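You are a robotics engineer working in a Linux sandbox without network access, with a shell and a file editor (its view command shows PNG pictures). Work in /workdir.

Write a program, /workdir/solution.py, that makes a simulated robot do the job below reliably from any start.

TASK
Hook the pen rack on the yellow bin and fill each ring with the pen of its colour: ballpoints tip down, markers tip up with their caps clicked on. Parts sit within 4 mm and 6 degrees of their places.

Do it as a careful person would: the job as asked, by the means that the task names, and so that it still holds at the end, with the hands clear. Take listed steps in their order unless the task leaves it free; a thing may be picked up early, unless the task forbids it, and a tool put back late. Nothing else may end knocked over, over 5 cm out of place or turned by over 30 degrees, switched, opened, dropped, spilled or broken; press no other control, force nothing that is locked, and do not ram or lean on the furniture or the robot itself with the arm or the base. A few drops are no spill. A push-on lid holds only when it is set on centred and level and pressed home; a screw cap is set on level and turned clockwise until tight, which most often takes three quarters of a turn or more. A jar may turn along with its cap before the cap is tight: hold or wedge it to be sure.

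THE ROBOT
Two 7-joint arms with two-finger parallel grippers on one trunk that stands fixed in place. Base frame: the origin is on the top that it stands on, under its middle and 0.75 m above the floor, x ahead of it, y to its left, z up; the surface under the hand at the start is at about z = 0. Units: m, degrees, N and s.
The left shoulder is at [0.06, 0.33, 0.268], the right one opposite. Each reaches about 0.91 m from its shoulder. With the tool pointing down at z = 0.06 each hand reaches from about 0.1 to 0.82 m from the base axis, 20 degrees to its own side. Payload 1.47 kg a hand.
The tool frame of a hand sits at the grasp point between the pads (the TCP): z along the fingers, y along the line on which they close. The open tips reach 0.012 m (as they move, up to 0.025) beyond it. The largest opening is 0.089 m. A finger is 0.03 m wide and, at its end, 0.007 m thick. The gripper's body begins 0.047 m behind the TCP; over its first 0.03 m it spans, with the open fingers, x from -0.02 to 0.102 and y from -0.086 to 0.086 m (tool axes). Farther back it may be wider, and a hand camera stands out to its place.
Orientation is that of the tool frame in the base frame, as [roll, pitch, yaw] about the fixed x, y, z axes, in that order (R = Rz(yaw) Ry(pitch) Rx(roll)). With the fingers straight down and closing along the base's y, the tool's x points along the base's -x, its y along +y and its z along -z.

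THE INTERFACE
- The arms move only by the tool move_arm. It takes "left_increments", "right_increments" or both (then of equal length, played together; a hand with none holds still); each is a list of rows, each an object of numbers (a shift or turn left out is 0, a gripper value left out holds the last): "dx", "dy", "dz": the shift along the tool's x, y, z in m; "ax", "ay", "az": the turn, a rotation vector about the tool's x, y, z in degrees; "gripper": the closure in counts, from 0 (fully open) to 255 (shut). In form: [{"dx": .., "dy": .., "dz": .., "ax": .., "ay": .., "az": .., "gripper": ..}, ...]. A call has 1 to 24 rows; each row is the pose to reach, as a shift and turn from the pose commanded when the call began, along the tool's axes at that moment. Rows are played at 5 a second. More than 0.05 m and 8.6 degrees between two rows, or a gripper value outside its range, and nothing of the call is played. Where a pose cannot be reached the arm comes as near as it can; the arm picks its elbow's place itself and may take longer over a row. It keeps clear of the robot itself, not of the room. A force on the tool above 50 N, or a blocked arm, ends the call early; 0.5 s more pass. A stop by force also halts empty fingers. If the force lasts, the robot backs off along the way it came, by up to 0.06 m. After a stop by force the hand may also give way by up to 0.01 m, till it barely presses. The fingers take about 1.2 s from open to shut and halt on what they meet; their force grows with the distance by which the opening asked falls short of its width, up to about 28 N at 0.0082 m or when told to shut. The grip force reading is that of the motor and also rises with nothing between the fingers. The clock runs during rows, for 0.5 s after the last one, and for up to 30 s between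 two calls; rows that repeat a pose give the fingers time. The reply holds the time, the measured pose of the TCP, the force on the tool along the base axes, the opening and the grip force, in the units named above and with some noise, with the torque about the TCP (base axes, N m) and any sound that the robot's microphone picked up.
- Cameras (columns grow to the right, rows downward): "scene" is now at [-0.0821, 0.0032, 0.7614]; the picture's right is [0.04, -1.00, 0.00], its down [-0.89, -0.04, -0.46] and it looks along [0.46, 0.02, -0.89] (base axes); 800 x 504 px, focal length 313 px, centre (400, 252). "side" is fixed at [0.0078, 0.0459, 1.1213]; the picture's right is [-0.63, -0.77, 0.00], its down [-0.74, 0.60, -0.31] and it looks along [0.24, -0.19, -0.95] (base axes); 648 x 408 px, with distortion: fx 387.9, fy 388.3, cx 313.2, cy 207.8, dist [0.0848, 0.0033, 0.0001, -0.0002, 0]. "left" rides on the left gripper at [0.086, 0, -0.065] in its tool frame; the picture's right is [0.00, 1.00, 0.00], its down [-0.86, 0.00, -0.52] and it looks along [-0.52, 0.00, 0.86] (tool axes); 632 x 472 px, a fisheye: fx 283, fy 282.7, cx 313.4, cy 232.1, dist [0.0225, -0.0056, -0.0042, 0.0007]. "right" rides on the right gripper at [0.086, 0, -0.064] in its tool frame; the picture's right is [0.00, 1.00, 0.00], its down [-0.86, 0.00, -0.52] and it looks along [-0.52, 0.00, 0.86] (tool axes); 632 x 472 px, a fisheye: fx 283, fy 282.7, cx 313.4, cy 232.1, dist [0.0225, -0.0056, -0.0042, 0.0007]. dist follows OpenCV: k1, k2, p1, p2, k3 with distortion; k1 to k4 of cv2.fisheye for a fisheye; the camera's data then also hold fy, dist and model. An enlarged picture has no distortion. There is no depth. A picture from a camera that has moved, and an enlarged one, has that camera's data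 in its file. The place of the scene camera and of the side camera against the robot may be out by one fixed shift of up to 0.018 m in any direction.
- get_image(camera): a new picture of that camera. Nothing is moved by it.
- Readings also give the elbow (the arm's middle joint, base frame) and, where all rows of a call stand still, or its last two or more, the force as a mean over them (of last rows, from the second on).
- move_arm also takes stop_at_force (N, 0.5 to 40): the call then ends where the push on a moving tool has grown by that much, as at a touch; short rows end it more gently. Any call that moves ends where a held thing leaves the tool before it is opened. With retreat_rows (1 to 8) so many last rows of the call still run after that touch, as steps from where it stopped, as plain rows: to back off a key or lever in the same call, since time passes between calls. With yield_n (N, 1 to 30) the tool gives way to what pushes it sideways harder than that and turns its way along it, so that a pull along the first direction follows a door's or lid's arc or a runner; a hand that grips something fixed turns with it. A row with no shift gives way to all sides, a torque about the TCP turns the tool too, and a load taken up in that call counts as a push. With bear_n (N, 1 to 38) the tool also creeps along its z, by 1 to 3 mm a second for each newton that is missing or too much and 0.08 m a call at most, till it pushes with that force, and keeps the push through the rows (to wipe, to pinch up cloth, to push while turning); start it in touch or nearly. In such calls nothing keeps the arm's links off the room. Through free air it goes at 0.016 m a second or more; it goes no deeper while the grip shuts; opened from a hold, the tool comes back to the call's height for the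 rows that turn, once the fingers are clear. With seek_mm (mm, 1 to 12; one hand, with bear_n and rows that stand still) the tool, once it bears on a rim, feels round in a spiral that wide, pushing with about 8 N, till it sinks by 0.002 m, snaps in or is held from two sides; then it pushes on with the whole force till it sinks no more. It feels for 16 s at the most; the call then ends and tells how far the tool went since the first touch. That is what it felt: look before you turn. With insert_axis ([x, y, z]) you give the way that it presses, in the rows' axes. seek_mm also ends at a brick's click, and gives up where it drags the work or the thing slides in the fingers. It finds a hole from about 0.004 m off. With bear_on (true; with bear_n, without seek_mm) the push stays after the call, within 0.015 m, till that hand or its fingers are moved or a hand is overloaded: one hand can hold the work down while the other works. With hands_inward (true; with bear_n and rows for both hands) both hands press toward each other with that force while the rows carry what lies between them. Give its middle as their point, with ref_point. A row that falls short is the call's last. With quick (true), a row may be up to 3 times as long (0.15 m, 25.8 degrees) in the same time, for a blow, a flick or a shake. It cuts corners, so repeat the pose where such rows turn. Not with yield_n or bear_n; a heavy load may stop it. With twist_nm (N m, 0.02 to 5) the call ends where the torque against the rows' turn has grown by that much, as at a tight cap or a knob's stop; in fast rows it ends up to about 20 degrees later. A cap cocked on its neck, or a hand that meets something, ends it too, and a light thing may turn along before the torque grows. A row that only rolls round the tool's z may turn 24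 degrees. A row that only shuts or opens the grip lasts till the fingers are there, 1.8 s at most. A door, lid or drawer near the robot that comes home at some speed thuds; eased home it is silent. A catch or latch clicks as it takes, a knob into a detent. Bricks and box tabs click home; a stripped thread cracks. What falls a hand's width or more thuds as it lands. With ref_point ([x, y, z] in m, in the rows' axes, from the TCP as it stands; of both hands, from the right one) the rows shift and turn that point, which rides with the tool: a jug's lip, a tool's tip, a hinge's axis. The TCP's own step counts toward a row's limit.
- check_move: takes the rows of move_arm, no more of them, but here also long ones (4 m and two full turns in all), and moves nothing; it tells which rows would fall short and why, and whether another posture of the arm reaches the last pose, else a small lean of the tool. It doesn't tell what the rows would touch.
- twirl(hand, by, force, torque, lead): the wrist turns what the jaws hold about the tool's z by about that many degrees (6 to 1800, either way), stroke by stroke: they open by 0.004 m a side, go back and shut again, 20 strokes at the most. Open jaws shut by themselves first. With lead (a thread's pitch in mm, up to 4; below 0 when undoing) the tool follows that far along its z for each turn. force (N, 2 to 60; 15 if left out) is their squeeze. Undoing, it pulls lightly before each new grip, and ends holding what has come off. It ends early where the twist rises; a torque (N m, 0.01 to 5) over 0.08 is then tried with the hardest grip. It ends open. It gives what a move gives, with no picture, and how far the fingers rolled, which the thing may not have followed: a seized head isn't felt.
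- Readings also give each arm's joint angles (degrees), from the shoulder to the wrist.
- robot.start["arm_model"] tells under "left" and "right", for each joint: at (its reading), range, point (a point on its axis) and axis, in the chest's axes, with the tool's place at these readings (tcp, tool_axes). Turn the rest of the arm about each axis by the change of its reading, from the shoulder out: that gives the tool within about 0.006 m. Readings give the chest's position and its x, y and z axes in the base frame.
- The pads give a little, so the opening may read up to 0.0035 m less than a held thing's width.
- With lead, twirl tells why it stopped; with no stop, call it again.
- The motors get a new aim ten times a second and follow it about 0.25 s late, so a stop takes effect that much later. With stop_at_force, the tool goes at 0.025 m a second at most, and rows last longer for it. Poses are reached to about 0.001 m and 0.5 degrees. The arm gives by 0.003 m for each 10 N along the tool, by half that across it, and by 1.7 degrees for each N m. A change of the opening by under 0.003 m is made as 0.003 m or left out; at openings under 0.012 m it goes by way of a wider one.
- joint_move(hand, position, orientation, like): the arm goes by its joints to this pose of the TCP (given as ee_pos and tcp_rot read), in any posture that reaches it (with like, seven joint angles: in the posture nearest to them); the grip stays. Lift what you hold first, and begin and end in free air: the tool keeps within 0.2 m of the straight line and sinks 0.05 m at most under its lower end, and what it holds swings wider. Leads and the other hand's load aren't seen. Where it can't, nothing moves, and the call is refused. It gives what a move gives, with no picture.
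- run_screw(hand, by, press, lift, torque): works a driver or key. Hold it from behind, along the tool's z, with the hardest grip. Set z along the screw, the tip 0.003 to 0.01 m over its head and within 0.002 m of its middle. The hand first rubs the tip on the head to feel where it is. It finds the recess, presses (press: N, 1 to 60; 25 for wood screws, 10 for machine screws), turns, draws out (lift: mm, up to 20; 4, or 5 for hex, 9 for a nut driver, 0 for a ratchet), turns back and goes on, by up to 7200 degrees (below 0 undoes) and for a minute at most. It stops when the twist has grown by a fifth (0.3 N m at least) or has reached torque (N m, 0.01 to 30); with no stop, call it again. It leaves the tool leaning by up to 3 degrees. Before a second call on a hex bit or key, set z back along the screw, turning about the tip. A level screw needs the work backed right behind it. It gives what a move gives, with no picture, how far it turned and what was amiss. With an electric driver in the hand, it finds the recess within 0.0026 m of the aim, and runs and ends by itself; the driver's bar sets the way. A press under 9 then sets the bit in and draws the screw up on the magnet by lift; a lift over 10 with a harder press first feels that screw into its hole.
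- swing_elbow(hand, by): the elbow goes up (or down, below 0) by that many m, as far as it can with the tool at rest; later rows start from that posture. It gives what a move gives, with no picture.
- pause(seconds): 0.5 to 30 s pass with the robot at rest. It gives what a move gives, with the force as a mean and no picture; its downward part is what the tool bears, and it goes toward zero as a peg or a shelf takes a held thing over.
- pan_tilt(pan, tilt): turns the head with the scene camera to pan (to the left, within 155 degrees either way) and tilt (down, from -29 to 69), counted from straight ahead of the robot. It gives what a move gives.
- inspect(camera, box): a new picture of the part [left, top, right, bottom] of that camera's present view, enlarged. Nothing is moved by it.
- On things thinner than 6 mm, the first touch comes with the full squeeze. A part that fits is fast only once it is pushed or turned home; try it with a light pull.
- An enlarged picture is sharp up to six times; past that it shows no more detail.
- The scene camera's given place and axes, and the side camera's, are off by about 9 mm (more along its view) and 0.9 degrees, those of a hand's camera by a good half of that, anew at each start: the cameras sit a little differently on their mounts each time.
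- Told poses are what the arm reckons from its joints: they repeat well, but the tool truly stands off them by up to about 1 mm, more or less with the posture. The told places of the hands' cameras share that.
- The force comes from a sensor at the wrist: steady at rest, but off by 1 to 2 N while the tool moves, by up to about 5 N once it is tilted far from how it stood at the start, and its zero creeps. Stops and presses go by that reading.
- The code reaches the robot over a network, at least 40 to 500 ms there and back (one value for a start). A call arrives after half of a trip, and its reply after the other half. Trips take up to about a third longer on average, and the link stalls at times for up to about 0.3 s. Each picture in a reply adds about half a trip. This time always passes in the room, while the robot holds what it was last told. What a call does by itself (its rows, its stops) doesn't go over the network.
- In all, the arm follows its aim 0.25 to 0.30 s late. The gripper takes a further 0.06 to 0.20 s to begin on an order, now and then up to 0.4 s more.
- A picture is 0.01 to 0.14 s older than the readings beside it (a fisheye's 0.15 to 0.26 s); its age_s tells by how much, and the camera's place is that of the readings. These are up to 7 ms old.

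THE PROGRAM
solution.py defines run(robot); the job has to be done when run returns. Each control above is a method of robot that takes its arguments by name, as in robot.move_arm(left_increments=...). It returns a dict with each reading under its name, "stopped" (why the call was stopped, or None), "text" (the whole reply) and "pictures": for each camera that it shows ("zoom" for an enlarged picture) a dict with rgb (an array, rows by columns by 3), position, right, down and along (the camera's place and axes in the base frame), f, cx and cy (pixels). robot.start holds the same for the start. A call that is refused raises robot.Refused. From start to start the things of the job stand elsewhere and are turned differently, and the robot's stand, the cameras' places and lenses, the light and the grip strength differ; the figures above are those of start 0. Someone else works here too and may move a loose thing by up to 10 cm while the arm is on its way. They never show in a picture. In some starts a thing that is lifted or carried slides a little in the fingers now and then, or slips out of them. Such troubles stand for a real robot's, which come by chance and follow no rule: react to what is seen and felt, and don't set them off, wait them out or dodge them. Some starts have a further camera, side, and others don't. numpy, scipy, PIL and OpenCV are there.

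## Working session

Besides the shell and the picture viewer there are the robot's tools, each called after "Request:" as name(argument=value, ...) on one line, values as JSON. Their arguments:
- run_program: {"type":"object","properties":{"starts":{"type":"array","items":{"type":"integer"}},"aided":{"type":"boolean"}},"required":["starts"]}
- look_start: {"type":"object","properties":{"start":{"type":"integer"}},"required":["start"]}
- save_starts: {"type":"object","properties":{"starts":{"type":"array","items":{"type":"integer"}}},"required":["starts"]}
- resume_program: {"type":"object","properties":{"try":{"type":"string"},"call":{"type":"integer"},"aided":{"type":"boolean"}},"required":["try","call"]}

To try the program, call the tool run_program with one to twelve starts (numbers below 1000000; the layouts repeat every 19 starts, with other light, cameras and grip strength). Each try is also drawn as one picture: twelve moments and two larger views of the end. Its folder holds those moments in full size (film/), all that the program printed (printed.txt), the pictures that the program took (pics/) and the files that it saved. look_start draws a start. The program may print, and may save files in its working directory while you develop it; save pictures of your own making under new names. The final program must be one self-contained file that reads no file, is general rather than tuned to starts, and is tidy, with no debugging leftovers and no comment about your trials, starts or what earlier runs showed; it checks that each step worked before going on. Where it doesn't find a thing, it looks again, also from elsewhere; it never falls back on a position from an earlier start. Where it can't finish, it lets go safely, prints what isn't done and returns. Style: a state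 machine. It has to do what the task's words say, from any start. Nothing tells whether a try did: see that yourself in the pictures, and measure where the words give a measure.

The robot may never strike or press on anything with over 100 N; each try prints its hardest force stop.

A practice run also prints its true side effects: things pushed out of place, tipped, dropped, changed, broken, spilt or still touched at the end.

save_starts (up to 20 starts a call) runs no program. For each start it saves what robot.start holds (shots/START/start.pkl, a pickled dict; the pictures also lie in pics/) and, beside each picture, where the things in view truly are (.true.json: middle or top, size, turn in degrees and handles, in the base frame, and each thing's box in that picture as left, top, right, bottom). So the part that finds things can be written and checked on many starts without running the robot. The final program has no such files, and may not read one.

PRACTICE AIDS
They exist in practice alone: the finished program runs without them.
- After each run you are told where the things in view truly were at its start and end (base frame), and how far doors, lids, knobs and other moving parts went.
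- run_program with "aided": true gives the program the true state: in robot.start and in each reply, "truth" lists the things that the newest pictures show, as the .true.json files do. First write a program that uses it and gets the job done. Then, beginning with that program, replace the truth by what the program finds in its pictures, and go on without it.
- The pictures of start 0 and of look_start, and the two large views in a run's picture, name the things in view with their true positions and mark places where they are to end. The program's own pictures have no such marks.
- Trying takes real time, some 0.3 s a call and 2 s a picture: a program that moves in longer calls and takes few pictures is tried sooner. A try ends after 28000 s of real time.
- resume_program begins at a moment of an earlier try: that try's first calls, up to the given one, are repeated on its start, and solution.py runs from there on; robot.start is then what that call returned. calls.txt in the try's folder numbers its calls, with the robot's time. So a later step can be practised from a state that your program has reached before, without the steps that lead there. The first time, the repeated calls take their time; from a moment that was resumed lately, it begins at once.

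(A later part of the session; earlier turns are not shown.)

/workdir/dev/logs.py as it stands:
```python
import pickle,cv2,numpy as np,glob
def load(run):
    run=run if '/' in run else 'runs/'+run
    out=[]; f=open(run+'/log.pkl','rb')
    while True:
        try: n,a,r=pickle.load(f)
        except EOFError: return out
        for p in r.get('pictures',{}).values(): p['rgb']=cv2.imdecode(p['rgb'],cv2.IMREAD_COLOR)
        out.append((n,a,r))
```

```bash
cd /workdir; cat src/h_moves.py; sed -n 1,270p src/i_job.py
```

```text
# ---------------------------------------------------------------- grips, and the paths that they take

# `tool` is the tool's pose in the thing's frame, `opening` the fingers' before they shut. Grips of one `kind` hold the thing alike.
Grip = namedtuple("Grip", "kind tool opening cost")
OPEN_WIDER = 0.014
RELEASE_WIDER = 0.006
TIP_GAP = 0.0006
HOVER = 0.008
CAP_SEAT = 0.102
DRAG_LENGTH = 0.04


def is_cap(thing):
    return thing.name.endswith("cap")


def is_upright(place):
    return place[2, 0] > 0.7


def side_grip(thing, lean, roll, opening):
    """Across a thing that lies on the table, the camera toward its upper end and the tips just off the table."""
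    axes = turn("x", roll) @ fingers_down(0, lean)
    corner = 0.015 * abs(axes[2, 0]) + (opening / 2 + 0.007) * abs(axes[2, 1])
    depth = (thing.radius - TIP_GAP - corner) / -axes[2, 2]
    place = 0.025 if is_cap(thing) else 0.081 if thing.radius > 0.007 else 0.067
    return pose([place, 0, 0] + axes[:, 2] * (depth - fingertip_reach(thing.width)), axes)


def grips_for(thing, rest):
    """Grips that are firm enough to carry the thing."""
    opening = thing.width + OPEN_WIDER
    if thing.name == "rack":
        return [Grip(yaw, pose([0, 0, 0.035], fingers_down(yaw)), opening, 0) for yaw in (90, -90)]
    if is_upright(rest):
        pads = inverse(standing((0, 0, 0), 0)) @ pose([0, 0, 0.031])
        return [Grip(lean, pads @ pose((0, 0, 0), fingers_down(yaw, lean)) @ pose([0, 0, -0.016]), opening, abs(lean) / 8)
                for lean in (0, 12, -12) for yaw in range(0, 360, 15)]
    leans, rolls = ((0, 12, 22), (0, 4, -4, 9, -9)) if thing.radius > 0.007 else ((0, 9, 16), (0, 3, -3))
    return [Grip(lean, side_grip(thing, lean, roll, opening), opening, (lean / leans[-1]) ** 2 * 0.6 + abs(roll) / rolls[-2] * 0.7)
            for lean in leans for roll in rolls]


def pinches_for(thing):
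    """Slanted grips with the very tips, to draw a lying thing out from beside something."""
    opening = thing.width + RELEASE_WIDER
    rolls = (12, 17, 22) if thing.radius > 0.007 else (8, 11, 14)
    return [Grip("pinch", side_grip(thing, 0, side * roll, opening) @ pose((0, 0, 0), turn("z", yaw)), opening, roll / rolls[0])
            for roll in rolls for side in (1, -1) for yaw in (0, 180)]


def pick_path(tool):
    """From the pose that looks at a thing, down along the hand's sideways slant to the tool's pose on it."""
    across = tool[:3, 1]
    level = unit(np.cross(across, -UP))
    down = np.cross(level, across)
    return [pose(tool[:3, 3] - 0.13 * down, np.column_stack([level, across, down]))] + [shifted(tool, -back * down) for back in (0.06, 0.028, 0)]


def drag_path(tool):
    """From a pinch, along the table toward the side to which the hand slants, and up."""
    drawn = shifted(tool, DRAG_LENGTH * heading(bearing(-tool[:3, 2])))
    return [drawn, pick_path(drawn)[0]]


def hook_path(seat, held):
    """The tool's poses: over the bin's front, where the camera sees its back, over the seat, and with the rack home."""
    return [seat @ pose(shift) @ inverse(held) for shift in ((0.12, 0, 0.075), (0.009, 0, 0.065), (0, 0, 0))]


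def ring_path(hole, azimuth, held):
    """The tool's poses: looking at the rack, on to above the ring, just over it, and with the pen home."""
    stops = ((0.11, 0.04), (0.03, 0.038), (0, 0.036), (0, HOVER), (0, -Rack.depth))
    return [standing(hole + out * heading(azimuth) + up * UP, azimuth) @ inverse(held) for out, up in stops]


def cap_path(marker, azimuth, held):
    """The tool's poses: high over a standing marker, just over its nib, and with the cap home."""
    return [standing(carry(marker, (place, 0, 0)), azimuth) @ inverse(held) for place in (0.2, 0.15, CAP_SEAT)]


def way_out(tool):
    """The tool's poses as the open fingers leave a thing that is home."""
    if tool[2, 2] < -0.7:
        return [shifted(tool, UP * up) for up in (0.03, 0.09)]
    return [shifted(tool, back * heading(bearing(-tool[:3, 2])) + up * UP) for back, up in ((0.022, 0.014), (0.11, 0.06))]


def in_pads(planned, reached, rest):
    """The thing's pose in the tool's frame once the pads have centred it and squared it up."""
    miss = inverse(planned) @ reached
    pitch = Rotation.from_matrix(miss[:3, :3]).as_rotvec(degrees=True)[1]
    return inverse(planned @ pose(miss[:3, 3] * [1, 0, 1], turn("y", pitch))) @ rest


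# ---------------------------------------------------------------- the job

Transfer = namedtuple("Transfer", "cost hand rest grip posture")
SURE = 0.65
MOST_SETBACKS = 7
MOST_LOOKS = 9
HAND_CHANGE_COST = 0.5
SET_DOWN_COST = 6
PRESS_FORCE = 32


class Job:
    """The state machine. Each state is a method that does one step, checks it and returns the next state."""

    def __init__(self, robot):
        self.body = Body(robot)
        self.planner, self.eyes = Planner(self.body), Eyes(self.body)
        self.things = make_things()
        self.table = Table(self.things)
        self.todo, self.undone = [name for name in self.things if name != "bin"], []
        self.bin = self.rack = self.focus = None
        self.placed = {}  # poses in the rack's frame
        self.vacated = {}  # where things lay
        self.away = set(HANDS)  # the arms that are not parked
        # The present step: who takes what, from where, how it is held (in the tool's frame) and from which side it goes home.
        self.hand = self.thing = self.sighting = self.rest = self.grip = self.held = self.azimuth = None
        self.setbacks = self.looks = 0

    def run(self, state):
        while state:
            try:
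                trace("STATE", self, state)
                state = state()
            except Trouble as trouble:
                self.setbacks += 1
                print(f"{self.thing.name if self.thing else 'survey'}: {trouble}")
                state = self.recover if self.setbacks < 2 * MOST_SETBACKS else self.report

    # ------------------------------------------------------------ what is where

    def furnish(self):
        """Tell the planner what stands in the way."""
        places = {name: self.rack @ place for name, place in self.placed.items()}
        if self.bin is not None:
            places["bin"] = self.bin
        for name in self.todo[1:]:
            sighting = self.table.best(name, SURE)
            if sighting and (self.rest is None or not lies_on(self.table.middle(name, sighting), self.thing, self.rest, 0.015)):
                places[name] = sighting.pose
        self.planner.solids = [solid for name, place in places.items() for solid in solids_of(self.things[name], place)]
        self.planner.load = NO_BALLS if self.held is None else carry_balls(self.held, self.thing.balls)

    def showing(self, picture, name):
        """The picture, knowing which other things may hide this one."""
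        places = {other: self.rack @ place for other, place in self.placed.items() if other != "rack" or name == "bin"}
        if self.held is not None:
            places[self.thing.name] = self.held_pose()
        return picture.behind(np.vstack([NO_BALLS] + [carry_balls(place, self.things[other].balls) for other, place in places.items() if other != name]))

    def find_bin(self, pictures):
        """Search the pictures for the bin; its outline tells its front from its back."""
        thing = self.things["bin"]
        sightings = sorted((sighting for picture in pictures for sighting in PaintMap(picture).search(thing)), key=lambda sighting: -sighting.worth)
        fits = [fit(pictures, thing.outline, sighting.pose @ level_pose(0, 0, 0, yaw), (0.02, 0.02, 0, 0, 0, 6), 0.04, sharpness=0.0006)
                for sighting in sightings[:3] for yaw in (0, 180)]
        place, found = max(fits, key=lambda result: result[1], default=(None, 0))
        trace("bin", place, found)
        if found < 0.8:
            raise Trouble("the bin is not to be seen")
        self.bin = place

    def fit_bin(self, picture):
        """Measure where the bin stands; gives whether it was about where it had been."""
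        place, found = fit([picture], self.things["bin"].outline, self.bin, (0.01, 0.01, 0, 0, 0, 3), 0.02, sharpness=0.0005)
        trace("bin", place, found)
        if found > 0.75:
            self.bin = place
        return found > 0.75

    def fit_rack(self, picture, guess, doubt):
        """Measure where the rack hangs; gives whether it was about where it was guessed to be."""
        rack, picture = self.things["rack"], self.showing(picture, "rack")
        place, found = fit([picture], rack.outline, guess, (doubt, doubt, 0, 0, 0, 400 * doubt), 2 * doubt)
        share = paint_share(picture, place, sum(rack.rings.values(), []))
        trace("rack", place, found, share)
        if found < 0.45 or share < 0.25:
            return False
        self.rack, self.bin = place, place @ inverse(Rack.seat)
        return True

    def fit_hold(self, picture, doubts=(0, 0.0005, 0, 0.4, 0, 0.4), reach=0.002):
        """Measure how the thing lies in the fingers; gives whether that has changed much."""
        self.check_hold()
        tool = self.body.pose(self.hand)
        pads = inverse(self.held) @ pose([0, 0, 0.018])
        place, found = fit([self.showing(picture, self.thing.name)], self.thing.outline, tool @ self.held, doubts, reach, pads)
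        distance, angle = gap(tool @ self.held @ pads, place @ pads)
        trace("hold", inverse(self.held @ pads) @ inverse(tool) @ place @ pads, found)
        if found > 0.5:
            self.held = inverse(tool) @ place
        return found > 0.5 and (distance > 0.005 or angle > 5)

    def fit_rest(self, picture, guess):
        """How the thing rests, and how well that fits. Of a lying thing's two ways round, the outline decides."""
        middle, upright = carry(guess, self.thing.middle), is_upright(guess)
        yaws = (0,) if upright or self.thing.name == "rack" else (0, 180)
        guesses = [level_pose(*middle, yaw) @ pose(-middle) @ guess for yaw in yaws]
        fits = [fit([picture], self.thing.outline, guess, (0.005, 0.004, 0, 0, 0, 0 if upright else 3), 0.01, inverse(guess) @ pose(middle) if upright else pose(self.thing.middle))
                for guess in guesses]
        trace("rest", *[part for result in fits for part in result])
        return max(fits, key=lambda result: result[1])

    def check_hold(self):
        if abs(self.body.opening(self.hand) - self.thing.width + 0.001) > 0.003:
            raise Trouble("it is not in the fingers")

    def held_pose(self):
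        return self.body.pose(self.hand) @ self.held

    def home(self):
        """Where the present thing belongs."""
        if self.thing.name == "rack":
            return self.bin @ Rack.seat
        if is_cap(self.thing):
            return self.marker() @ pose([CAP_SEAT, 0, 0])
        return standing(self.hole() - UP * Rack.depth, self.azimuth)

    def hole(self):
        return carry(self.rack, Rack.holes[self.thing.name])

    def marker(self):
        return self.rack @ self.placed[self.thing.name.split()[0]]

    # ------------------------------------------------------------ planning

    def path_home(self, azimuth, held):
        if self.thing.name == "rack":
            return hook_path(self.home(), held)
        return cap_path(self.marker(), azimuth, held) if is_cap(self.thing) else ring_path(self.hole(), azimuth, held)

    def deliveries(self, hand, held):
        """Plans to take the thing home if it is held so; each one's choice is its azimuth."""
        azimuths = [0] if self.thing.name == "rack" else bearing(self.rack[:3, 0]) + np.arange(0, 360, 15)
        paths = np.array([path + way_out(path[-1]) for path in (self.path_home(azimuth, held) for azimuth in azimuths)])
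        roomy = np.flatnonzero(self.planner.room_for(paths[:, :-4], carry_balls(held, self.thing.balls)) > 0)
        plans = self.planner.plans(hand, paths[roomy], gripper_balls(self.thing.width + RELEASE_WIDER)) if len(roomy) else []
        return [plan._replace(choice=azimuths[roomy[plan.choice]]) for plan in plans]

    def transfers(self, rests):
        """The hands and grips that take the thing from one of these rests to its home, the easiest first."""
        options, transfers = [(rest, grip) for rest in rests for grip in grips_for(self.thing, rest)], []
        for hand in HANDS:
            onward = {}
            for plan in self.planner.plans(hand, [pick_path(rest @ grip.tool) for rest, grip in options], gripper_balls(options[0][1].opening)):
                rest, grip = options[plan.choice]
                if grip.kind not in onward:
                    onward[grip.kind] = min((way.cost for way in self.deliveries(hand, inverse(grip.tool))), default=SET_DOWN_COST)
                transfers.append(Transfer(plan.cost + grip.cost + onward[grip.kind] + HAND_CHANGE_COST * (hand != self.hand), hand, rest, grip, plan.posture))
        return sorted(transfers, key=lambda transfer: transfer.cost)

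    def grip_path(self, rest, grip):
        tool = rest @ grip.tool
        return pick_path(tool) + (drag_path(tool) if grip.kind == "pinch" else [])

    def drags(self, rest):
        """The hands and pinches that can draw the lying thing into the open, the easiest first."""
        grips = pinches_for(self.thing)
        plans = [plan for hand in HANDS for plan in self.planner.plans(hand, [self.grip_path(rest, grip) for grip in grips], gripper_balls(grips[0].opening))]
        return sorted((Transfer(plan.cost + grips[plan.choice].cost + HAND_CHANGE_COST * (plan.hand != self.hand), plan.hand, rest, grips[plan.choice], plan.posture)
                       for plan in plans), key=lambda transfer: transfer.cost)

    def park(self, hand):
        if hand in self.away:
            self.planner.travel(hand, self.planner.parked[hand])
            self.away.remove(hand)

    def move(self, hand, posture):
        """Swing one arm to a posture, the other one being out of the way."""
        self.park(HANDS[hand == "left"])
        self.hand = hand
        self.away.add(hand)
        self.planner.travel(hand, posture)

    def look_from(self, poses):
        """A picture from whichever of the tool's poses is easiest to reach, if any is. A hand that holds a thing looks itself."""
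        self.furnish()
        hands = HANDS if self.held is None else [self.hand]
        plans = [plan for hand in hands for plan in self.planner.plans(hand, [[tool] for tool in poses], self.planner.carried(hand))]
        if not plans:
            return None
        plan = min(plans, key=lambda plan: plan.cost + 2 * HAND_CHANGE_COST * (plan.hand != self.hand))
        self.move(plan.hand, plan.posture)
        return self.showing(self.eyes.look(plan.hand), None)

    def settle(self, target):
        """Glide to the target, and take up what the held thing's lower end still lacks."""
        self.body.go(self.hand, target, rest=1)
        lack = (target @ self.held)[:3, 3] - self.held_pose()[:3, 3]
        self.body.go(self.hand, shifted(target, lack), rest=1)

    # ------------------------------------------------------------ states

    def survey(self):
        """Park the arms, and look the table over with the head and then with the nearer hand."""
        head = Picture(self.body.views["scene"])
        self.focus = head.eye - head.frame[:3, 2] * head.eye[2] / head.frame[2, 2]
        for hand, side in zip(HANDS, (1, -1)):
            shoulder = self.body.chains[hand].shoulder * [1, 1, 0]
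            azimuth = side * np.clip(side * bearing(shoulder - self.focus) % 360, 80, 135)
            poses = [[pose(shoulder + 0.36 * heading(azimuth) + 0.42 * UP, fingers_down(azimuth + yaw))] for yaw in (0, 90, 180, 270)]
            self.planner.parked[hand] = self.planner.plans(hand, poses, gripper_balls(FULL_OPENING))[0].posture
        hands = sorted(HANDS, key=lambda hand: -np.linalg.norm(self.body.chains[hand].shoulder - self.focus))
        for hand in hands:
            calibrated = self.eyes.calibrate(hand, self.body.robot.start["pictures"][hand])
            self.park(hand)
            if not calibrated:
                self.eyes.calibrate(hand, self.eyes.look(hand).data)
        self.table.note(self.eyes.look("scene"), self.things)
        return self.sweep

    def sweep(self):
        """Pass a camera along the near side of the bin, to find the bin and whatever stands tall behind it."""
        sighting = self.table.best("bin", 0.3)
        if sighting:
            self.focus = sighting.pose[:3, 3]
        self.hand = min(HANDS, key=lambda hand: np.linalg.norm(self.body.chains[hand].shoulder - self.focus))
        out, pictures = bearing(self.focus), []
        for aside in (-0.15, -0.05, 0.05, 0.15):
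            picture = self.look_from([pose(self.focus - 0.13 * heading(out) + aside * heading(out + 90) + 0.36 * UP, fingers_down(out + 180, 10))])
            if picture:
                pictures.append(picture)
                self.table.note(picture, self.things)
        self.find_bin(pictures)
        tall = tall_points(pictures)
        tall = tall[~lies_on(tall, self.things["bin"], self.bin, 0.04)]
        rack = self.table.best("rack", 0.4)
        if rack:
            tall = tall[~lies_on(tall, self.things["rack"], rack.pose, 0.03)]
        self.focus = self.planner.seen_around = self.bin[:3, 3]
        self.planner.tall = cKDTree(tall[:, :2]) if len(tall) else None
        return self.choose

    def choose(self):
        """Turn to the next thing, leaving out those that have nothing to go on."""
        self.thing = self.rest = None
        self.setbacks = self.looks = 0
        while self.todo and ("rack" in self.undone or self.todo[0].split()[0] in self.undone):
            self.undone.append(self.todo.pop(0))
        if not self.todo:
            return self.finish
        self.thing, self.focus = self.things[self.todo[0]], self.bin[:3, 3]
        return self.find

    def find(self):
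        """Take the best sighting of the thing; without a good one, look from elsewhere and ask for less."""
        self.rest = None
        self.sighting = self.table.best(self.thing.name, SURE - 0.04 * self.looks)
        if self.sighting:
            return self.approach
        if self.looks >= MOST_LOOKS:
            print(f"{self.thing.name}: not found")
            return self.give_up
        self.looks += 1
        spot = self.table.next_to_see(self.focus)
        trace("look at", spot)
        picture = self.look_from([pose(spot + 0.33 * UP, fingers_down(yaw, -12)) for yaw in range(0, 360, 45)])
        if picture:
            self.table.note(picture, self.todo)
```

```bash
cd /workdir; sed -n 270,560p src/i_job.py; cat exp/harness.py; cat dev/build.py; cat dev/feas.py
```

```text
            self.table.note(picture, self.todo)
        return self.find

    def approach(self):
        """Bring the hand that suits best over the sighting."""
        self.rest = self.sighting.pose
        self.furnish()
        lying = self.thing.name != "rack" and not is_upright(self.rest)
        transfers = self.transfers([self.rest]) or lying and self.drags(self.rest)
        trace("sighting", self.sighting.pose, self.sighting.worth, transfers and transfers[0]._replace(rest=None))
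        if not transfers:
            self.table.doubt(self.thing.name, self.sighting)
            return self.find
        self.grip = transfers[0].grip
        self.move(transfers[0].hand, transfers[0].posture)
        return self.examine

    def examine(self):
        """Make sure from close by that it is the thing, measure how it rests and settle on a grip."""
        name, middle = self.thing.name, self.table.middle(self.thing.name, self.sighting)
        fresh = self.table.note(self.showing(self.eyes.look(self.hand), None), self.todo)[name]
        near = [sighting for sighting in fresh if np.linalg.norm(self.table.middle(name, sighting) - middle) < 0.04]
        found = 0
        if near:
            self.rest, found = self.fit_rest(self.showing(self.eyes.look(self.hand, carry(near[0].pose, self.thing.surround)), None), near[0].pose)
            trace("match", near[0].match)
        if not near or min(found, near[0].match) < 0.6 - 0.08 * self.table.doubts(name, self.sighting):
            self.table.doubt(name, self.sighting)
            self.focus = middle
            return self.find
        self.table.confirm(self.thing, self.rest)
        self.furnish()
        grips = pinches_for(self.thing) if self.grip.kind == "pinch" else [grip for grip in grips_for(self.thing, self.rest) if grip.kind == self.grip.kind]
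        paths = [[self.body.aims[self.hand]] + self.grip_path(self.rest, grip) for grip in grips]
        plans = self.planner.plans(self.hand, paths, gripper_balls(grips[0].opening), tries=1) if grips else []
        if not plans or np.linalg.norm(carry(self.rest, self.thing.middle) - middle) > 0.03:
            self.setbacks += 1
            return self.find if self.setbacks < MOST_SETBACKS else self.give_up
        self.grip = grips[min(plans, key=lambda plan: plan.cost + grips[plan.choice].cost).choice]
        trace("grip", self.grip, self.grip.tool)
        return self.grasp

    def grasp(self):
        """Come down gently, feel for the table if the thing is flat on it, and shut the fingers."""
        body, hand = self.body, self.hand
        _, above, near, tool = pick_path(self.rest @ self.grip.tool)
        body.go(hand, above, opening=self.grip.opening)
        if self.thing.name == "rack" or is_upright(self.rest):
            body.go(hand, tool, stride=0.005, stop_at_force=6)
        else:
            body.go(hand, shifted(tool, (near - tool)[:3, 3] / 4 * [0.5, 0.5, 1]), stride=0.005, stop_at_force=6)
            body.glide(hand, shifted(tool, -UP * 0.005), stride=0.002, stop_at_force=3)
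            level = body.pose(hand)[2, 3] - tool[2, 3] + TIP_GAP + fingertip_reach(self.thing.width) - fingertip_reach(self.grip.opening)
            trace("touch", level)
            if level > 0.003:
                raise Trouble("the fingers came down on something")
            self.rest, tool = shifted(self.rest, UP * level), shifted(tool, UP * level)
            body.go(hand, tool, rest=1)
        body.set_opening(hand, 0)
        self.check_hold()
        self.held = in_pads(tool, body.pose(hand), self.rest)
        self.table.vacate(self.thing, self.rest)
        return self.drag if self.grip.kind == "pinch" else self.lift

    def drag(self):
        """Draw the pinched thing over the table into the open, and leave it there."""
        body, hand = self.body, self.hand
        drawn, above = drag_path(body.aims[hand])
        body.glide(hand, shifted(drawn, UP * 0.0005), stride=0.005, stop_at_force=6)
        self.leave(above)
        self.setbacks += 1
        return self.find

    def leave(self, above):
        """Let go of the thing on the table, and remember where."""
        self.table.confirm(self.thing, self.held_pose())
        self.held = None
        self.body.set_opening(self.hand, self.grip.opening)
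        self.body.go(self.hand, above, stride=0.02)

    def lift(self):
        tool = self.body.aims[self.hand]
        self.vacated.setdefault(self.thing.name, self.rest)
        self.body.go(self.hand, shifted(tool, pick_path(tool)[0][:3, 3] - tool[:3, 3]), stride=0.02)
        self.check_hold()
        return self.bring

    def bring(self):
        """Carry the thing to where the camera sees its home."""
        self.furnish()
        plans = self.deliveries(self.hand, self.held)
        trace("deliveries", plans[:3])
        if not plans:
            self.setbacks += 1
            return self.set_down
        self.azimuth = plans[0].choice
        self.move(self.hand, plans[0].posture)
        self.check_hold()
        return self.hook if self.thing.name == "rack" else self.press if is_cap(self.thing) else self.insert

    def set_down(self):
        """Lay the thing down where something lay before, if possible so that it can be taken home from there."""
        body, hand = self.body, self.hand
        self.furnish()
        tilt = pose((0, 0, 0), turn("z", -bearing(self.rest[:3, 1]) + 90)) @ pose(UP * self.rest[2, 3], self.rest[:3, :3])
        rests = [level_pose(*carry(place, self.things[name].middle)[:2], 0, bearing(place[:3, 1]) - 90 + yaw) @ pose(-carry(tilt, self.thing.middle) * [1, 1, 0]) @ tilt
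                 for name, place in self.vacated.items() if name == self.thing.name or not is_cap(self.things[name])
                 for yaw in range(0, 360, 45 if name == "rack" else 180)]
        plans = self.planner.plans(hand, [pick_path(rest @ self.grip.tool) for rest in rests], gripper_balls(self.grip.opening))[:10]
        if not plans:
            raise Trouble("there is no place to put it down")
        onward = self.transfers([rests[plan.choice] for plan in plans])
        plan = min(plans, key=lambda plan: plan.cost + next((way.cost for way in onward if way.rest is rests[plan.choice]), 2 * SET_DOWN_COST))
        trace("set down", rests[plan.choice], plan.cost, onward[:1])
        self.move(hand, plan.posture)
        view, above, _, tool = pick_path(rests[plan.choice] @ self.grip.tool)
        body.go(hand, above)
        body.glide(hand, shifted(tool, -UP * 0.004), stride=0.004, stop_at_force=3)
        self.check_hold()
        body.rise(hand, 0.001)
        self.leave(view)
        self.table.confirm(self.thing, rests[plan.choice])
        return self.find if self.setbacks < MOST_SETBACKS else self.give_up

    def relocate(self):
        """The bin is not where it was: look for it, or for the rack on it, from here and then from above."""
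        self.setbacks += 1
        above = [pose(self.bin[:3, 3] + 0.1 * heading(yaw + 180) + 0.42 * UP, fingers_down(yaw)) for yaw in range(0, 360, 45)]
        for look in (lambda: self.showing(self.eyes.look(self.hand), None), lambda: self.look_from(above)):
            picture = look()
            if picture is None:
                continue
            if self.thing.name == "rack":
                try:
                    self.find_bin([picture])
                    return self.bring
                except Trouble:
                    continue
            for sighting in PaintMap(picture).search(self.things["rack"]):
                if sighting.pose[2, 3] > 0.1 and self.fit_rack(picture, sighting.pose, 0.008):
                    return self.check if self.held is None else self.bring
        raise Trouble("the bin is not to be seen")

    def hook(self):
        """Lower the rack into the bin, draw it against the back wall and let it down over the rim."""
        body, hand = self.body, self.hand
        picture = self.eyes.look(hand)
        self.fit_hold(picture, (0.005, 0.001, 0.003, 0.4, 3, 0.4), 0.01)
        if not self.fit_bin(self.showing(picture, "bin")):
            return self.relocate
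        seat = self.home() @ pose([0, (0, 0.0025, -0.0025, 0.005, -0.005)[self.setbacks % 5], 0])
        back = -0.004
        over, inside, drawn, eased, down = (seat @ pose([along, 0, up]) @ inverse(self.held) for along, up in
                                            ((0.009, 0.06), (0.009, 0.012), (back, 0.012), (back + 0.001, 0.012), (back + 0.001, -0.004)))
        self.settle(over)
        body.go(hand, shifted(inside, body.aims[hand][:3, 3] - over[:3, 3]), stride=0.005, stop_at_force=5)
        body.go(hand, drawn, stride=0.003, rest=1)
        body.go(hand, eased, rest=1)
        body.glide(hand, down, stride=0.003, stop_at_force=5)
        self.check_hold()
        trace("height", self.held_pose()[2, 3] - seat[2, 3])
        if self.held_pose()[2, 3] - seat[2, 3] > 0.0025:
            raise Trouble("it did not go down on the bin")
        self.rack = seat @ pose([back, 0, 0])
        return self.let_go

    def insert(self):
        """Line the pen up over its ring and lower it; if it lands on the rim, feel for the hole."""
        body, hand = self.body, self.hand
        picture = self.eyes.look(hand, np.vstack([carry(self.held_pose(), self.thing.surround), carry(self.rack, Rack.surround)]))
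        if not self.fit_rack(picture, self.rack, 0.008):
            return self.relocate
        if self.fit_hold(picture):
            self.setbacks += 1
            return self.bring
        for stop in self.path_home(self.azimuth, self.held)[1:4]:
            body.go(hand, stop)
        if not self.fit_rack(self.eyes.look(hand, self.hole() + circle(np.zeros(3), 0.07, 8)[:, :3]), self.rack, 0.003):
            raise Trouble("its ring is not to be seen")
        self.settle(shifted(self.path_home(self.azimuth, self.held)[3], -UP * 0.003))
        body.glide(hand, shifted(body.aims[hand], -UP * (Rack.depth + HOVER + 0.002)), stride=0.003, stop_at_force=4)
        trace("depth", self.hole() - self.held_pose()[:3, 3])
        if self.hole()[2] - self.held_pose()[2, 3] < Rack.depth / 2:
            self.check_hold()
            body.play(hand, [{}] * 2, bear_n=4, seek_mm=4, insert_axis=(-body.pose(hand)[2, :3]).tolist())
            body.aims[hand] = body.pose(hand)
            trace("depth after seek", self.hole() - self.held_pose()[:3, 3])
        self.check_hold()
        if self.hole()[2] - self.held_pose()[2, 3] < Rack.depth / 2:
            raise Trouble("it did not go into its ring")
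        return self.let_go

    def press(self):
        """Line the cap up over its marker's nib, and press harder and harder until it snaps on."""
        body, hand = self.body, self.hand
        marker = self.things[self.thing.name.split()[0]]
        for stop, doubt in ((0, 0.008), (1, 0.003)):
            body.go(hand, self.path_home(self.azimuth, self.held)[stop])
            picture = self.eyes.look(hand, np.vstack([carry(self.held_pose(), self.thing.surround), carry(self.rack, Rack.surround)]))
            if not self.fit_rack(picture, self.rack, doubt):
                return self.relocate
            self.fit_hold(picture)
            place, found = fit([self.showing(picture, marker.name)], marker.outline, self.marker(), (0, 0.0007, 0.0007, 0, 2, 2), 0.008, pose([0.035, 0, 0]))
            trace("marker", place, found, carry(place, (0.136, 0, 0)))
            if found > 0.5:
                self.placed[marker.name] = inverse(self.rack) @ place
        self.settle(standing(carry(self.marker(), (marker.length, 0, 0)) + UP * 0.004, self.azimuth) @ inverse(self.held))
        home, idle = standing(self.home()[:3, 3], self.azimuth) @ inverse(self.held), body.force(hand)[2]
        for beyond in np.arange(0.009, 0.035, 0.003):
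            reply = body.glide(hand, shifted(home, -UP * beyond), stride=0.003, stop_at_force=PRESS_FORCE)
            trace("pressed", self.held_pose()[:3, 3] - self.home()[:3, 3], body.force(hand), reply.get("heard"))
            if reply.get("heard") or body.force(hand)[2] - idle > PRESS_FORCE or self.held_pose()[2, 3] - self.home()[2, 3] > 0.012:
                break
        self.check_hold()
        if not reply.get("heard") and self.held_pose()[2, 3] - self.home()[2, 3] > 0.005:
            raise Trouble("it did not go on its marker")
        body.glide(hand, shifted(home, UP * (body.pose(hand)[2, 3] - home[2, 3])), stride=0.005)
        return self.let_go

    def let_go(self):
        """Open the fingers a little and draw them off."""
        body, hand = self.body, self.hand
        body.rise(hand, 0.0005)
        body.set_opening(hand, self.thing.width + RELEASE_WIDER)
        self.held = None
        for stop, stride in zip(way_out(body.aims[hand]), (0.01, 0.03)):
            body.go(hand, stop, stride=stride)
        return self.check

    def check(self):
        """See that the thing sits where it belongs."""
        picture = self.eyes.look(self.hand)
        if self.thing.name == "rack":
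            self.fit_bin(picture.behind(carry_balls(self.rack, Rack.balls)))
            place, found = fit([picture], self.thing.outline, self.rack, (0.005, 0.005, 0.005, 1, 1, 3), 0.01)
            self.rack = level_pose(*place[:2, 3], Rack.seat[2, 3], bearing(place[:3, 0]))
        elif self.fit_rack(picture, self.rack, 0.008):
            doubts = (0.002, 0.001, 0.001, 0, 2, 2)
            place, found = fit([self.showing(picture, self.thing.name)], self.thing.outline, self.home(), doubts, 0.006, pose([0.035, 0, 0]))
        else:
            return self.relocate
        trace("check", inverse(self.home()) @ place, found)
        if found < 0.45 or gap(self.home(), place)[0] > 0.008:
            raise Trouble("it is not in its place")
        self.placed[self.todo.pop(0)] = np.eye(4) if self.thing.name == "rack" else inverse(self.rack) @ self.home()
        return self.choose

    def recover(self):
        """Rise clear, and go on from what is in the fingers."""
        body, hand = self.body, self.hand
        if self.thing is None:
            return self.report if self.setbacks >= 3 else self.finish if not self.todo else self.survey
        if self.held is None or body.opening(hand) < self.thing.width - 0.004:
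            self.focus = body.pose(hand)[:3, 3]
            if self.held is not None:
                self.held = None
                self.table.forget(self.thing.name)
                self.looks = 0
            body.set_opening(hand, self.thing.width + OPEN_WIDER)
        if body.pose(hand)[2, 3] < 0.3:
            body.rise(hand, max(0.065, 0.16 - body.pose(hand)[2, 3]), stride=0.015)
        if self.setbacks >= MOST_SETBACKS:
            return self.give_up if self.held is None else self.set_down
        return self.find if self.held is None else self.bring

    def give_up(self):
        self.undone.append(self.todo.pop(0))
        return self.choose

    def finish(self):
        self.furnish()
        for hand in HANDS:
            self.park(hand)
        return self.report

    def report(self):
        left = self.undone + self.todo
        print(f"Not done: {', '.join(left)}." if left else "The rack is on the bin and all pens are in it.")


def run(robot):
    job = Job(robot)
    job.run(job.survey)


# ================================================================ development harness
import base64, os, pickle, time, traceback, zlib
np.set_printoptions(precision=4, suppress=True, linewidth=200)
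DEV = {}


def short(a):
    if isinstance(a, np.ndarray) and a.shape == (4, 4):
        return f"<{np.round(a[:3, 3] * 1000, 1)} rv{np.round(Rotation.from_matrix(a[:3, :3]).as_rotvec(degrees=True), 1)} yaw{bearing(a[:3, 0]):.1f}>"
    if isinstance(a, (float, np.floating)):
        return f"{a:.4f}"
    if isinstance(a, tuple) and hasattr(a, "_fields"):
        return "(" + " ".join(f"{k}={short(v)}" for k, v in zip(a._fields, a) if k not in ("posture", "tool")) + ")"
    if isinstance(a, list):
        return "[" + " ".join(map(short, a)) + "]"
    return str(a)


def plain(x):
    if isinstance(x, tuple) and hasattr(x, "_fields"):
        return ("NT", type(x).__name__, [plain(v) for v in x])
    if isinstance(x, (Bin, Rack, Round)):
        return ("THING", x.name)
    if isinstance(x, cKDTree):
        return ("TREE", np.array(x.data))
    if isinstance(x, dict):
        return {k: plain(v) for k, v in x.items()}
    if isinstance(x, list):
        return [plain(v) for v in x]
    return x


def rich(x, things):
    if isinstance(x, tuple) and len(x) and isinstance(x[0], str):
        if x[0] == "NT":
            return globals()[x[1]](*[rich(v, things) for v in x[2]])
        if x[0] == "THING":
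            return things[x[1]]
        if x[0] == "TREE":
            return cKDTree(x[1])
    if isinstance(x, dict):
        return {k: rich(v, things) for k, v in x.items()}
    if isinstance(x, list):
        return [rich(v, things) for v in x]
    return x


SKIP = ("body", "planner", "eyes", "things", "table", "robot", "chains", "views", "reading", "random")


def snapshot(job):
    return {part: plain({k: v for k, v in vars(o).items() if k not in SKIP}) for part, o in
            (("job", job), ("body", job.body), ("planner", job.planner), ("eyes", job.eyes), ("table", job.table))}


def restore(job, data):
    for part, o in (("job", job), ("body", job.body), ("planner", job.planner), ("eyes", job.eyes), ("table", job.table)):
        vars(o).update(rich(data[part], job.things))


def trace(*a):
    if "robot" not in DEV:
        return
    r = DEV["robot"]
    if a[0] == "STATE":
        job, state = a[1:]
        line = f"--- {r.n} t={job.body.reading['time']:.0f} real={time.time() - DEV['t0']:.0f} {state.__name__} {job.thing.name if job.thing else ''} {job.hand}"
        pickle.dump((r.n, state.__name__, snapshot(job)), DEV["states"])
        DEV["states"].flush()
        if DEV.get("stop") and DEV["stop"](job, state.__name__):
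            raise StopIteration
    else:
        line = f"    {r.n} " + " ".join(short(x) for x in a)
    print(line, file=DEV["trace"], flush=True)


class Logged:
    def __init__(self, robot, start=None, n=0):
        self._r = robot
        self.Refused = robot.Refused
        self.start = start or robot.start
        self.file = open("log.pkl", "wb")
        self.n = n
        self.dump("start", {}, self.start)

    def dump(self, name, args, reply):
        r = dict(reply, n=self.n)
        r["pictures"] = {k: dict(p, rgb=cv2.imencode(".jpg", p["rgb"], [cv2.IMWRITE_JPEG_QUALITY, 97, cv2.IMWRITE_JPEG_SAMPLING_FACTOR, cv2.IMWRITE_JPEG_SAMPLING_FACTOR_444])[1]) for k, p in (reply.get("pictures") or {}).items()}
        pickle.dump((name, args, r), self.file)
        self.file.flush()

    def __getattr__(self, name):
        def call(**args):
            try:
                reply = getattr(self._r, name)(**args)
            except self.Refused as e:
                self.n += 1
                self.dump(name, args, {"refused": str(e)})
                raise
            self.n += 1
            self.dump(name, args, reply)
            if reply.get("stopped"):
                trace("stopped", reply["stopped"])
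            return reply
        return call


_print = print


def print(*a, **k):
    _print(*a, **k)
    if "file" not in k and "trace" in DEV:
        _print("!!!", *a, file=DEV["trace"], flush=True)


def run(robot):
    DEV.update(trace=open("trace.txt", "w"), states=open("states.pkl", "wb"), t0=time.time(), stop=STOP)
    if RESUME:
        n, name, data, start = pickle.loads(zlib.decompress(base64.b85decode(RESUME)))
        start["pictures"] = {k: dict(p, rgb=np.zeros(p["rgb"], np.uint8)) for k, p in start["pictures"].items()}
        logged = DEV["robot"] = Logged(robot, start, n)
        job = Job(logged)
        restore(job, data)
        job.body.reading = robot.start if "left_ee_pos" in robot.start else logged.pause(seconds=0.5)
        first = getattr(job, FIRST or name)
    else:
        job = Job(DEV.setdefault("robot", Logged(robot)))
        first = job.survey
    try:
        EXPERIMENT(job) if EXPERIMENT else job.run(first)
    except StopIteration:
        pass
    except Exception:
        print(traceback.format_exc())
    print(f"sim {job.body.reading['time']:.0f} s, real {time.time() - DEV['t0']:.0f} s, calls {DEV['robot'].n}")
"""build.py [--resume RUN CALL [STATE]] [--stop EXPR] [--exp FILE]"""
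import sys,glob,pickle,zlib,base64,argparse
sys.path.insert(0,'dev')
from logs import load
ap=argparse.ArgumentParser(); ap.add_argument('--resume',nargs='+'); ap.add_argument('--stop'); ap.add_argument('--exp'); ap.add_argument('--first'); a=ap.parse_args()
src=''.join(open(f).read() for f in sorted(glob.glob('src/*.py')))+open('exp/harness.py').read()
res=None
if a.resume:
    run,call=a.resume[0],int(a.resume[1]); f=open(f'runs/{run}/states.pkl','rb'); S=[]
    while True:
        try: S.append(pickle.load(f))
        except EOFError: break
    S=[s for s in S if s[0]==call and (len(a.resume)<3 or s[1]==a.resume[2])]
    n,name,data=S[0]; start=pickle.load(open(f'runs/{run}/log.pkl','rb'))[2]
    import cv2
    start['pictures']={k:dict(p,rgb=cv2.imdecode(p['rgb'],1).shape) for k,p in start['pictures'].items()}
    res=base64.b85encode(zlib.compress(pickle.dumps((n,name,data,start)))).decode(); print('resume at',n,name)
src+=f"\n\nRESUME = {res!r}\nFIRST = {a.first!r}\nEXPERIMENT = None\nSTOP = {'lambda job, state: '+a.stop if a.stop else None}\n"
if a.exp: src+=open(a.exp).read()
open('solution.py','w').write(src); compile(src,'solution.py','exec')
import sys; sys.path.insert(0,'dev')
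from lib import *
def truepose(TH,n,k):
    x,y,a=TRUTH[k%19][n]; return level_pose(x,y,0,a)@TH[n].patterns[0].rest
def setup(k):
    s=pickle.load(open(f'shots/{k}/start.pkl','rb')); J=Job(Fake(s)); b=J.body; TH=J.things
    def swing(hand,posture):
        T=b.chains[hand].tool(posture[None])[0]; b.reading=dict(b.reading); b.reading[hand+'_joint angles']=np.degrees(posture); b.reading[hand+'_ee_pos']=T[:3,3]; b.reading[hand+'_tcp_rot']=Rotation.from_matrix(T[:3,:3]).as_euler('xyz',degrees=True); b.aims[hand]=T; J.swings+=1
    b.swing=swing; J.swings=0
    J.eyes.look=lambda *a,**k:None; J.eyes.calibrate=lambda *a:True; J.table.note=lambda *a:None
    J.survey()
    J.bin=truepose(TH,'bin',k); J.planner.seen_around=J.bin[:3,3]
    J.planner.tall=cKDTree(carry(J.bin@level_pose(0.13,0.3,0,-10),[(x,y,0) for x in np.arange(-0.19,0.2,0.02) for y in(-0.07,-0.03,0.0)])[:,:2])
    for n in J.todo: J.table.sightings[n]=[Sighting(1,1,0.001,truepose(TH,n,k))]
    return J
if __name__=='__main__':
  for k in map(int,sys.argv[1:]):
    J=setup(k); b=J.body; out=[]; t=time.time()
    while J.todo:
        J.choose(); J.find(); J.rest=J.sighting.pose; J.furnish(); tr=J.transfers([J.rest]); n=J.thing.name; tag=n[:3]+'C'*('cap' in n)
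        if n=='rack': J.rack=J.bin@Rack.seat
        J.azimuth=0
        if not tr:
            pl=J.drags(J.rest) if 'cap' not in n else []
            out.append(f'{tag}:NONE'+','.join(f'{p.hand[0]}{np.degrees(np.arccos(-p.grip.tool[2,2])):.0f}/{p.cost:.1f}' for p in pl[:1]))
        else:
            tr=tr[0]; o=f'{tag}:{tr.hand[0]}{tr.grip.kind}/{tr.cost:.1f}'
            try:
                J.move(tr.hand,tr.posture); J.held=inverse(tr.grip.tool); b.reading[tr.hand+'_gripper_width']=J.thing.width
                q,ok=b.chains[tr.hand].solve(shifted(J.rest@tr.grip.tool,UP*0.13),tr.posture[None]); b.swing(tr.hand,q[0]); J.swings-=1
                if J.bring().__name__=='set_down': o+='RELAY'
                elif n!='rack': o+=f'@{wrap(J.azimuth-bearing(J.rack[:3,0])):.0f}'
            except Trouble as e: o+=f'[{e}]'
            out.append(o)
        J.held=None; J.placed[n]=inverse(J.rack)@J.home(); J.todo.pop(0)
    print(k,' '.join(out),J.swings,round(time.time()-t),flush=True)
```

```bash
cd /workdir; python3 dev/build.py; cat dev/lib.py dev/rp.py dev/tr.sh; ls runs shots | head -80
```

```text
import sys,pickle,os; sys.path.insert(0,'dev')
exec(''.join(open(f).read() for f in sorted(__import__('glob').glob('src/*.py'))))
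from cam import bright
from mont import mont
from logs import load
def trace(*a): pass
TRUTH=pickle.load(open('dev/truth.pkl','rb'))
class Fake:
    def __init__(s,start): s.start=start
def start_pictures(k,cams=('scene','left','right')):
    s=pickle.load(open(f'shots/{k}/start.pkl','rb')); b=Body(Fake(s)); E=Eyes(b); out=[]
    for c in cams:
        if c in HANDS: E.calibrate(c,s['pictures'][c])
        out.append(Picture(s['pictures'][c],b.pose(c)@E.mounts[c] if c in HANDS else None,E.blinds())); out[-1].cam=c; out[-1].k=k
    return out
def run_pictures(run):
    L=load(run); b=Body(Fake(L[0][2])); E=Eyes(b); out=[]
    for h in HANDS: E.calibrate(h,L[0][2]['pictures'][h])
    for i,(n,a,r) in enumerate(L):
        if 'left_ee_pos' in r: b.reading=r
        if n in('get_image','inspect'):
            c=a['camera']; p=Picture(list(r['pictures'].values())[0],b.pose(c)@E.mounts[c] if c in HANDS else None,E.blinds())
            p.cam=c; p.k=int(run.split('start')[-1]); p.call=i; p.truth=r.get('truth'); p.reading=b.reading; p.tool=b.pose(c) if c in HANDS else None; out.append(p)
    return out
def crop(p,F,xr,yr,res=0.0007,gain=1.3):
    x=np.arange(*xr,res); y=np.arange(*yr,res)[::-1]; X=np.stack(np.broadcast_arrays(x[None],y[:,None],0.),-1)
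    return bright(255*p.sample(carry(F,X))**(1/GAMMA),gain,0.8)
import sys,glob; sys.path.insert(0,'dev')
from lib import *
_h=open('exp/harness.py').read(); exec(_h[:_h.index('def trace(')])
def overlay(p,items,pad=15,size=520,gain=1.2,around=None,dot=1):
    """items: list of (points, frame, colour)"""
    pxs=[(p.project(carry(F,pts[:,:3])),p.shows(carry(F,pts[:,:3])),c) for pts,F,c in items]
    al=np.vstack([q[p.frames(carry(F,pts[:,:3]))] for (q,_,_),(pts,F,c) in zip(pxs,items)]) if around is None else p.project(around)
    if around is False or not len(al): al=np.array([[0,0],[2000,2000]])
    lo=np.maximum(al.min(0)-pad,0).astype(int); hi=np.minimum(al.max(0)+pad,p.data['rgb'].shape[1::-1]).astype(int)
    im=bright(p.data['rgb'][lo[1]:hi[1],lo[0]:hi[0]],gain,0.8); s=size/max(im.shape[:2]); im=cv2.resize(im,None,fx=s,fy=s,interpolation=cv2.INTER_CUBIC)
    for px,sh,c in pxs:
        for q,v in zip(px,sh): cv2.circle(im,tuple(np.rint(((q-lo+0.5)*s-0.5)*8).astype(int).clip(-30000,30000)),int(dot*8),c if v else (90,90,90),-1,cv2.LINE_AA,3)
    return im
MAG,GRN,CYA=(255,0,255),(0,255,0),(255,255,0)
class Run:
    def __init__(s,name):
        s.name=os.path.basename(glob.glob(f'runs/{name}*')[0]); s.k=int(s.name.split('start')[-1].split('_')[0]); s.L=load(s.name); s.start=s.L[0][2]
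        s.calls={r.get('n',-1):(n,a,r) for n,a,r in s.L}; s.S=[]; f=open(f'runs/{s.name}/states.pkl','rb')
        s.mounts=None
        while True:
            try: s.S.append(pickle.load(f))
            except EOFError: break
    def recal(s):
        st=pickle.load(open(f'shots/{s.k}/start.pkl','rb')) if s.start['pictures']['left']['rgb'].max()==0 else s.start; E=Eyes(None)
        for h in HANDS: E.calibrate(h,st['pictures'][h])
        s.mounts=E.mounts; return s
    def reading(s,call):
        while 'left_ee_pos' not in s.calls.get(call,(0,0,{}))[2]: call-=1
        return s.calls[call][2]
    def job(s,call,after=False):
        st=[x for x in s.S if x[0]>=call][0] if after else [x for x in s.S if x[0]<call or x is s.S[0]][-1]
        J=Job(Fake(s.start)); restore(J,st[2]); J.body.reading=s.reading(call); J.state=st[1]
        if s.mounts: J.eyes.mounts=s.mounts
        return J
    def pic(s,call):
        J=s.job(call); n,a,r=s.calls[call]; c=a['camera']
        p=Picture(list(r['pictures'].values())[0],J.body.pose(c)@J.eyes.mounts[c] if c in HANDS else None,J.eyes.blinds()); p.truth=r.get('truth'); p.J=J; p.cam=c; p.call=call; p.k=s.k
        return p
    def pics(s,state=None,name=None):
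        out=[]
        for c,(n,a,r) in s.calls.items():
            if n in('get_image','inspect') and r.get('pictures'):
                st=[x for x in s.S if x[0]<c or x is s.S[0]][-1]; th=st[2]['job']['thing']
                if (state is None or st[1] in state.split()) and (name is None or (th and th[1] in name.split(','))): out.append(c)
        return out
def outl(p,thing,F): return thing.outline(carry(inverse(F),p.eye))
#!/bin/bash
grep -v " swing " runs/$1*/trace.txt | sed -e 's/: the force on the tool changed by.*//' -e 's/  */ /g' -e 's/(worth=[^)]*)//' | cut -c1-${W:-170} | awk -v a=${2:-0} -v b=${3:-99999} '{n=($1=="---")?$2:($1=="!!!"?n:$1)} n>=a&&n<=b'
runs:
002_start1
003_start18
004_start1
005_start1
006_start1
007_start1
008_start1
009_start1
010_start1
013_start100
013_start102
013_start17
013_start5
014_start1
015_start1
016_start1
017_start1
018_start1
019_start2
020_start2
021_start2
022_start2
023_start2

shots:
0
1
10
100
101
102
103
104
105
106
107
108
109
11
110
111
112
113
114
115
116
117
118
119
12
120
121
122
123
124
125
126
127
128
129
13
130
131
132
133
134
135
136
137
138
139
14
15
16
17
18
2
3
4
```

Request:
run_program(starts=[1], aided=true)

```text
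start 1: the program ran to its end; ended at 109 s after 60 calls; force stops 0; side effects: black marker is still touched; picture: runs/024_start1/film.png
truly, at the start (base frame, m): pen rack middle [0.487, 0.139, 0.038], turned 98.0 degrees; permanent marker middle [0.251, 0.098, 0.009], turned 14.0 degrees; chart marker middle [0.178, -0.211, 0.008], turned 169.0 degrees; chart marker middle [0.189, -0.29, 0.008], turned 167.0 degrees; chart marker middle [0.191, 0.273, 0.009], turned -83.0 degrees; ballpoint pen middle [0.27, 0.278, 0.005], turned 161.0 degrees; ballpoint pen middle [0.186, -0.023, 0.005], turned -173.0 degrees; ballpoint pen middle [0.486, 0.3, 0.005], turned -76.0 degrees; ballpoint pen middle [0.25, -0.075, 0.005], turned -1.0 degrees; marker cap middle [0.455, -0.3, 0.021], turned -125.0 degrees; marker cap middle [0.313, -0.261, 0.021], turned -43.0 degrees; parts bin middle [0.381, -0.086, 0.055], turned -89.0 degrees; marker cap middle [0.264, 0.045, 0.01], turned 14.0 degrees; clear pen button middle [0.249, -0.145, 0.005], slid to -0.0 (shut 0.0, open 0.005); jack carrier middle [0.33, -0.38, 0.023], turned -90.0 degrees; marker cap middle [0.198, 0.219, 0.009], turned -83.0 degrees
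truly, at the end (base frame, m): pen rack middle [0.38, -0.017, 0.106], turned -89.0 degrees; permanent marker middle [0.329, -0.106, 0.222], turned -179.0 degrees; chart marker middle [0.178, -0.211, 0.008], turned 169.0 degrees; chart marker middle [0.189, -0.29, 0.008], turned 167.0 degrees; chart marker middle [0.191, 0.273, 0.009], turned -83.0 degrees; ballpoint pen middle [0.27, 0.278, 0.005], turned 161.0 degrees; ballpoint pen middle [0.186, -0.023, 0.005], turned -173.0 degrees; ballpoint pen middle [0.486, 0.3, 0.005], turned -76.0 degrees; ballpoint pen middle [0.25, -0.075, 0.005], turned -1.0 degrees; marker cap middle [0.455, -0.3, 0.021], turned -125.0 degrees; marker cap middle [0.313, -0.261, 0.021], turned -43.0 degrees; marker cap middle [0.329, -0.108, 0.277], turned -179.0 degrees; parts bin middle [0.381, -0.082, 0.055], turned -89.0 degrees; clear pen button middle [0.249, -0.145, 0.005], slid to -0.0 (shut 0.0, open 0.005); cable box lid middle [0.506, -0.1, -0.001], turned to -0.0 degrees (shut 0.0, open 105.0); white pen button middle [0.177, 0.047, 0.005], slid to -0.0 (shut 0.0, open 0.005)
truly, parts that move: clear pen button slides from 0 (shut) to 5 (open) mm: -0 at the start, -0 to -0 on the way, -0 at the end; white pen button slides from 0 (shut) to 5 (open) mm: -0 at the start, -0 to -0 on the way, -0 at the end; cable box lid turns from 0 (shut) to 105 (open) degrees: -0 at the start, -0 to -0 on the way, -0 at the end; red pen button slides from 0 (shut) to 5 (open) mm: -0 at the start, -0 to -0 on the way, -0 at the end; blue pen button slides from 0 (shut) to 5 (open) mm: -0 at the start, -0 to -0 on the way, -0 at the end
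Traceback (most recent call last):
  File "solution.py", line 1746, in run
    EXPERIMENT(job) if EXPERIMENT else job.run(first)
                                       ~~~~~~~^^^^^^^
  File "solution.py", line 1096, in run
    state = state()
  File "solution.py", line 1501, in insert
    if not self.fit_rack(picture, self.rack, 0.008):
           ~~~~~~~~~~~~~^^^^^^^^^^^^^^^^^^^^^^^^^^^
  File "solution.py", line 1147, in fit_rack
    share = paint_share(picture, place, sum(rack.rings.values(), []))
  File "solution.py", line 810, in paint_share
    shares = paints_in(picture.log_colours(points[None]), np.zeros((1, len(marks))))[[PAINTS.index(paint) for _, paint in marks], 0, range(len(marks))]
                                                                                      ~~~~~~~~~~~~^^^^^^^
ValueError: 'clear' is not in list

sim 109 s, real 178 s, calls 60
```

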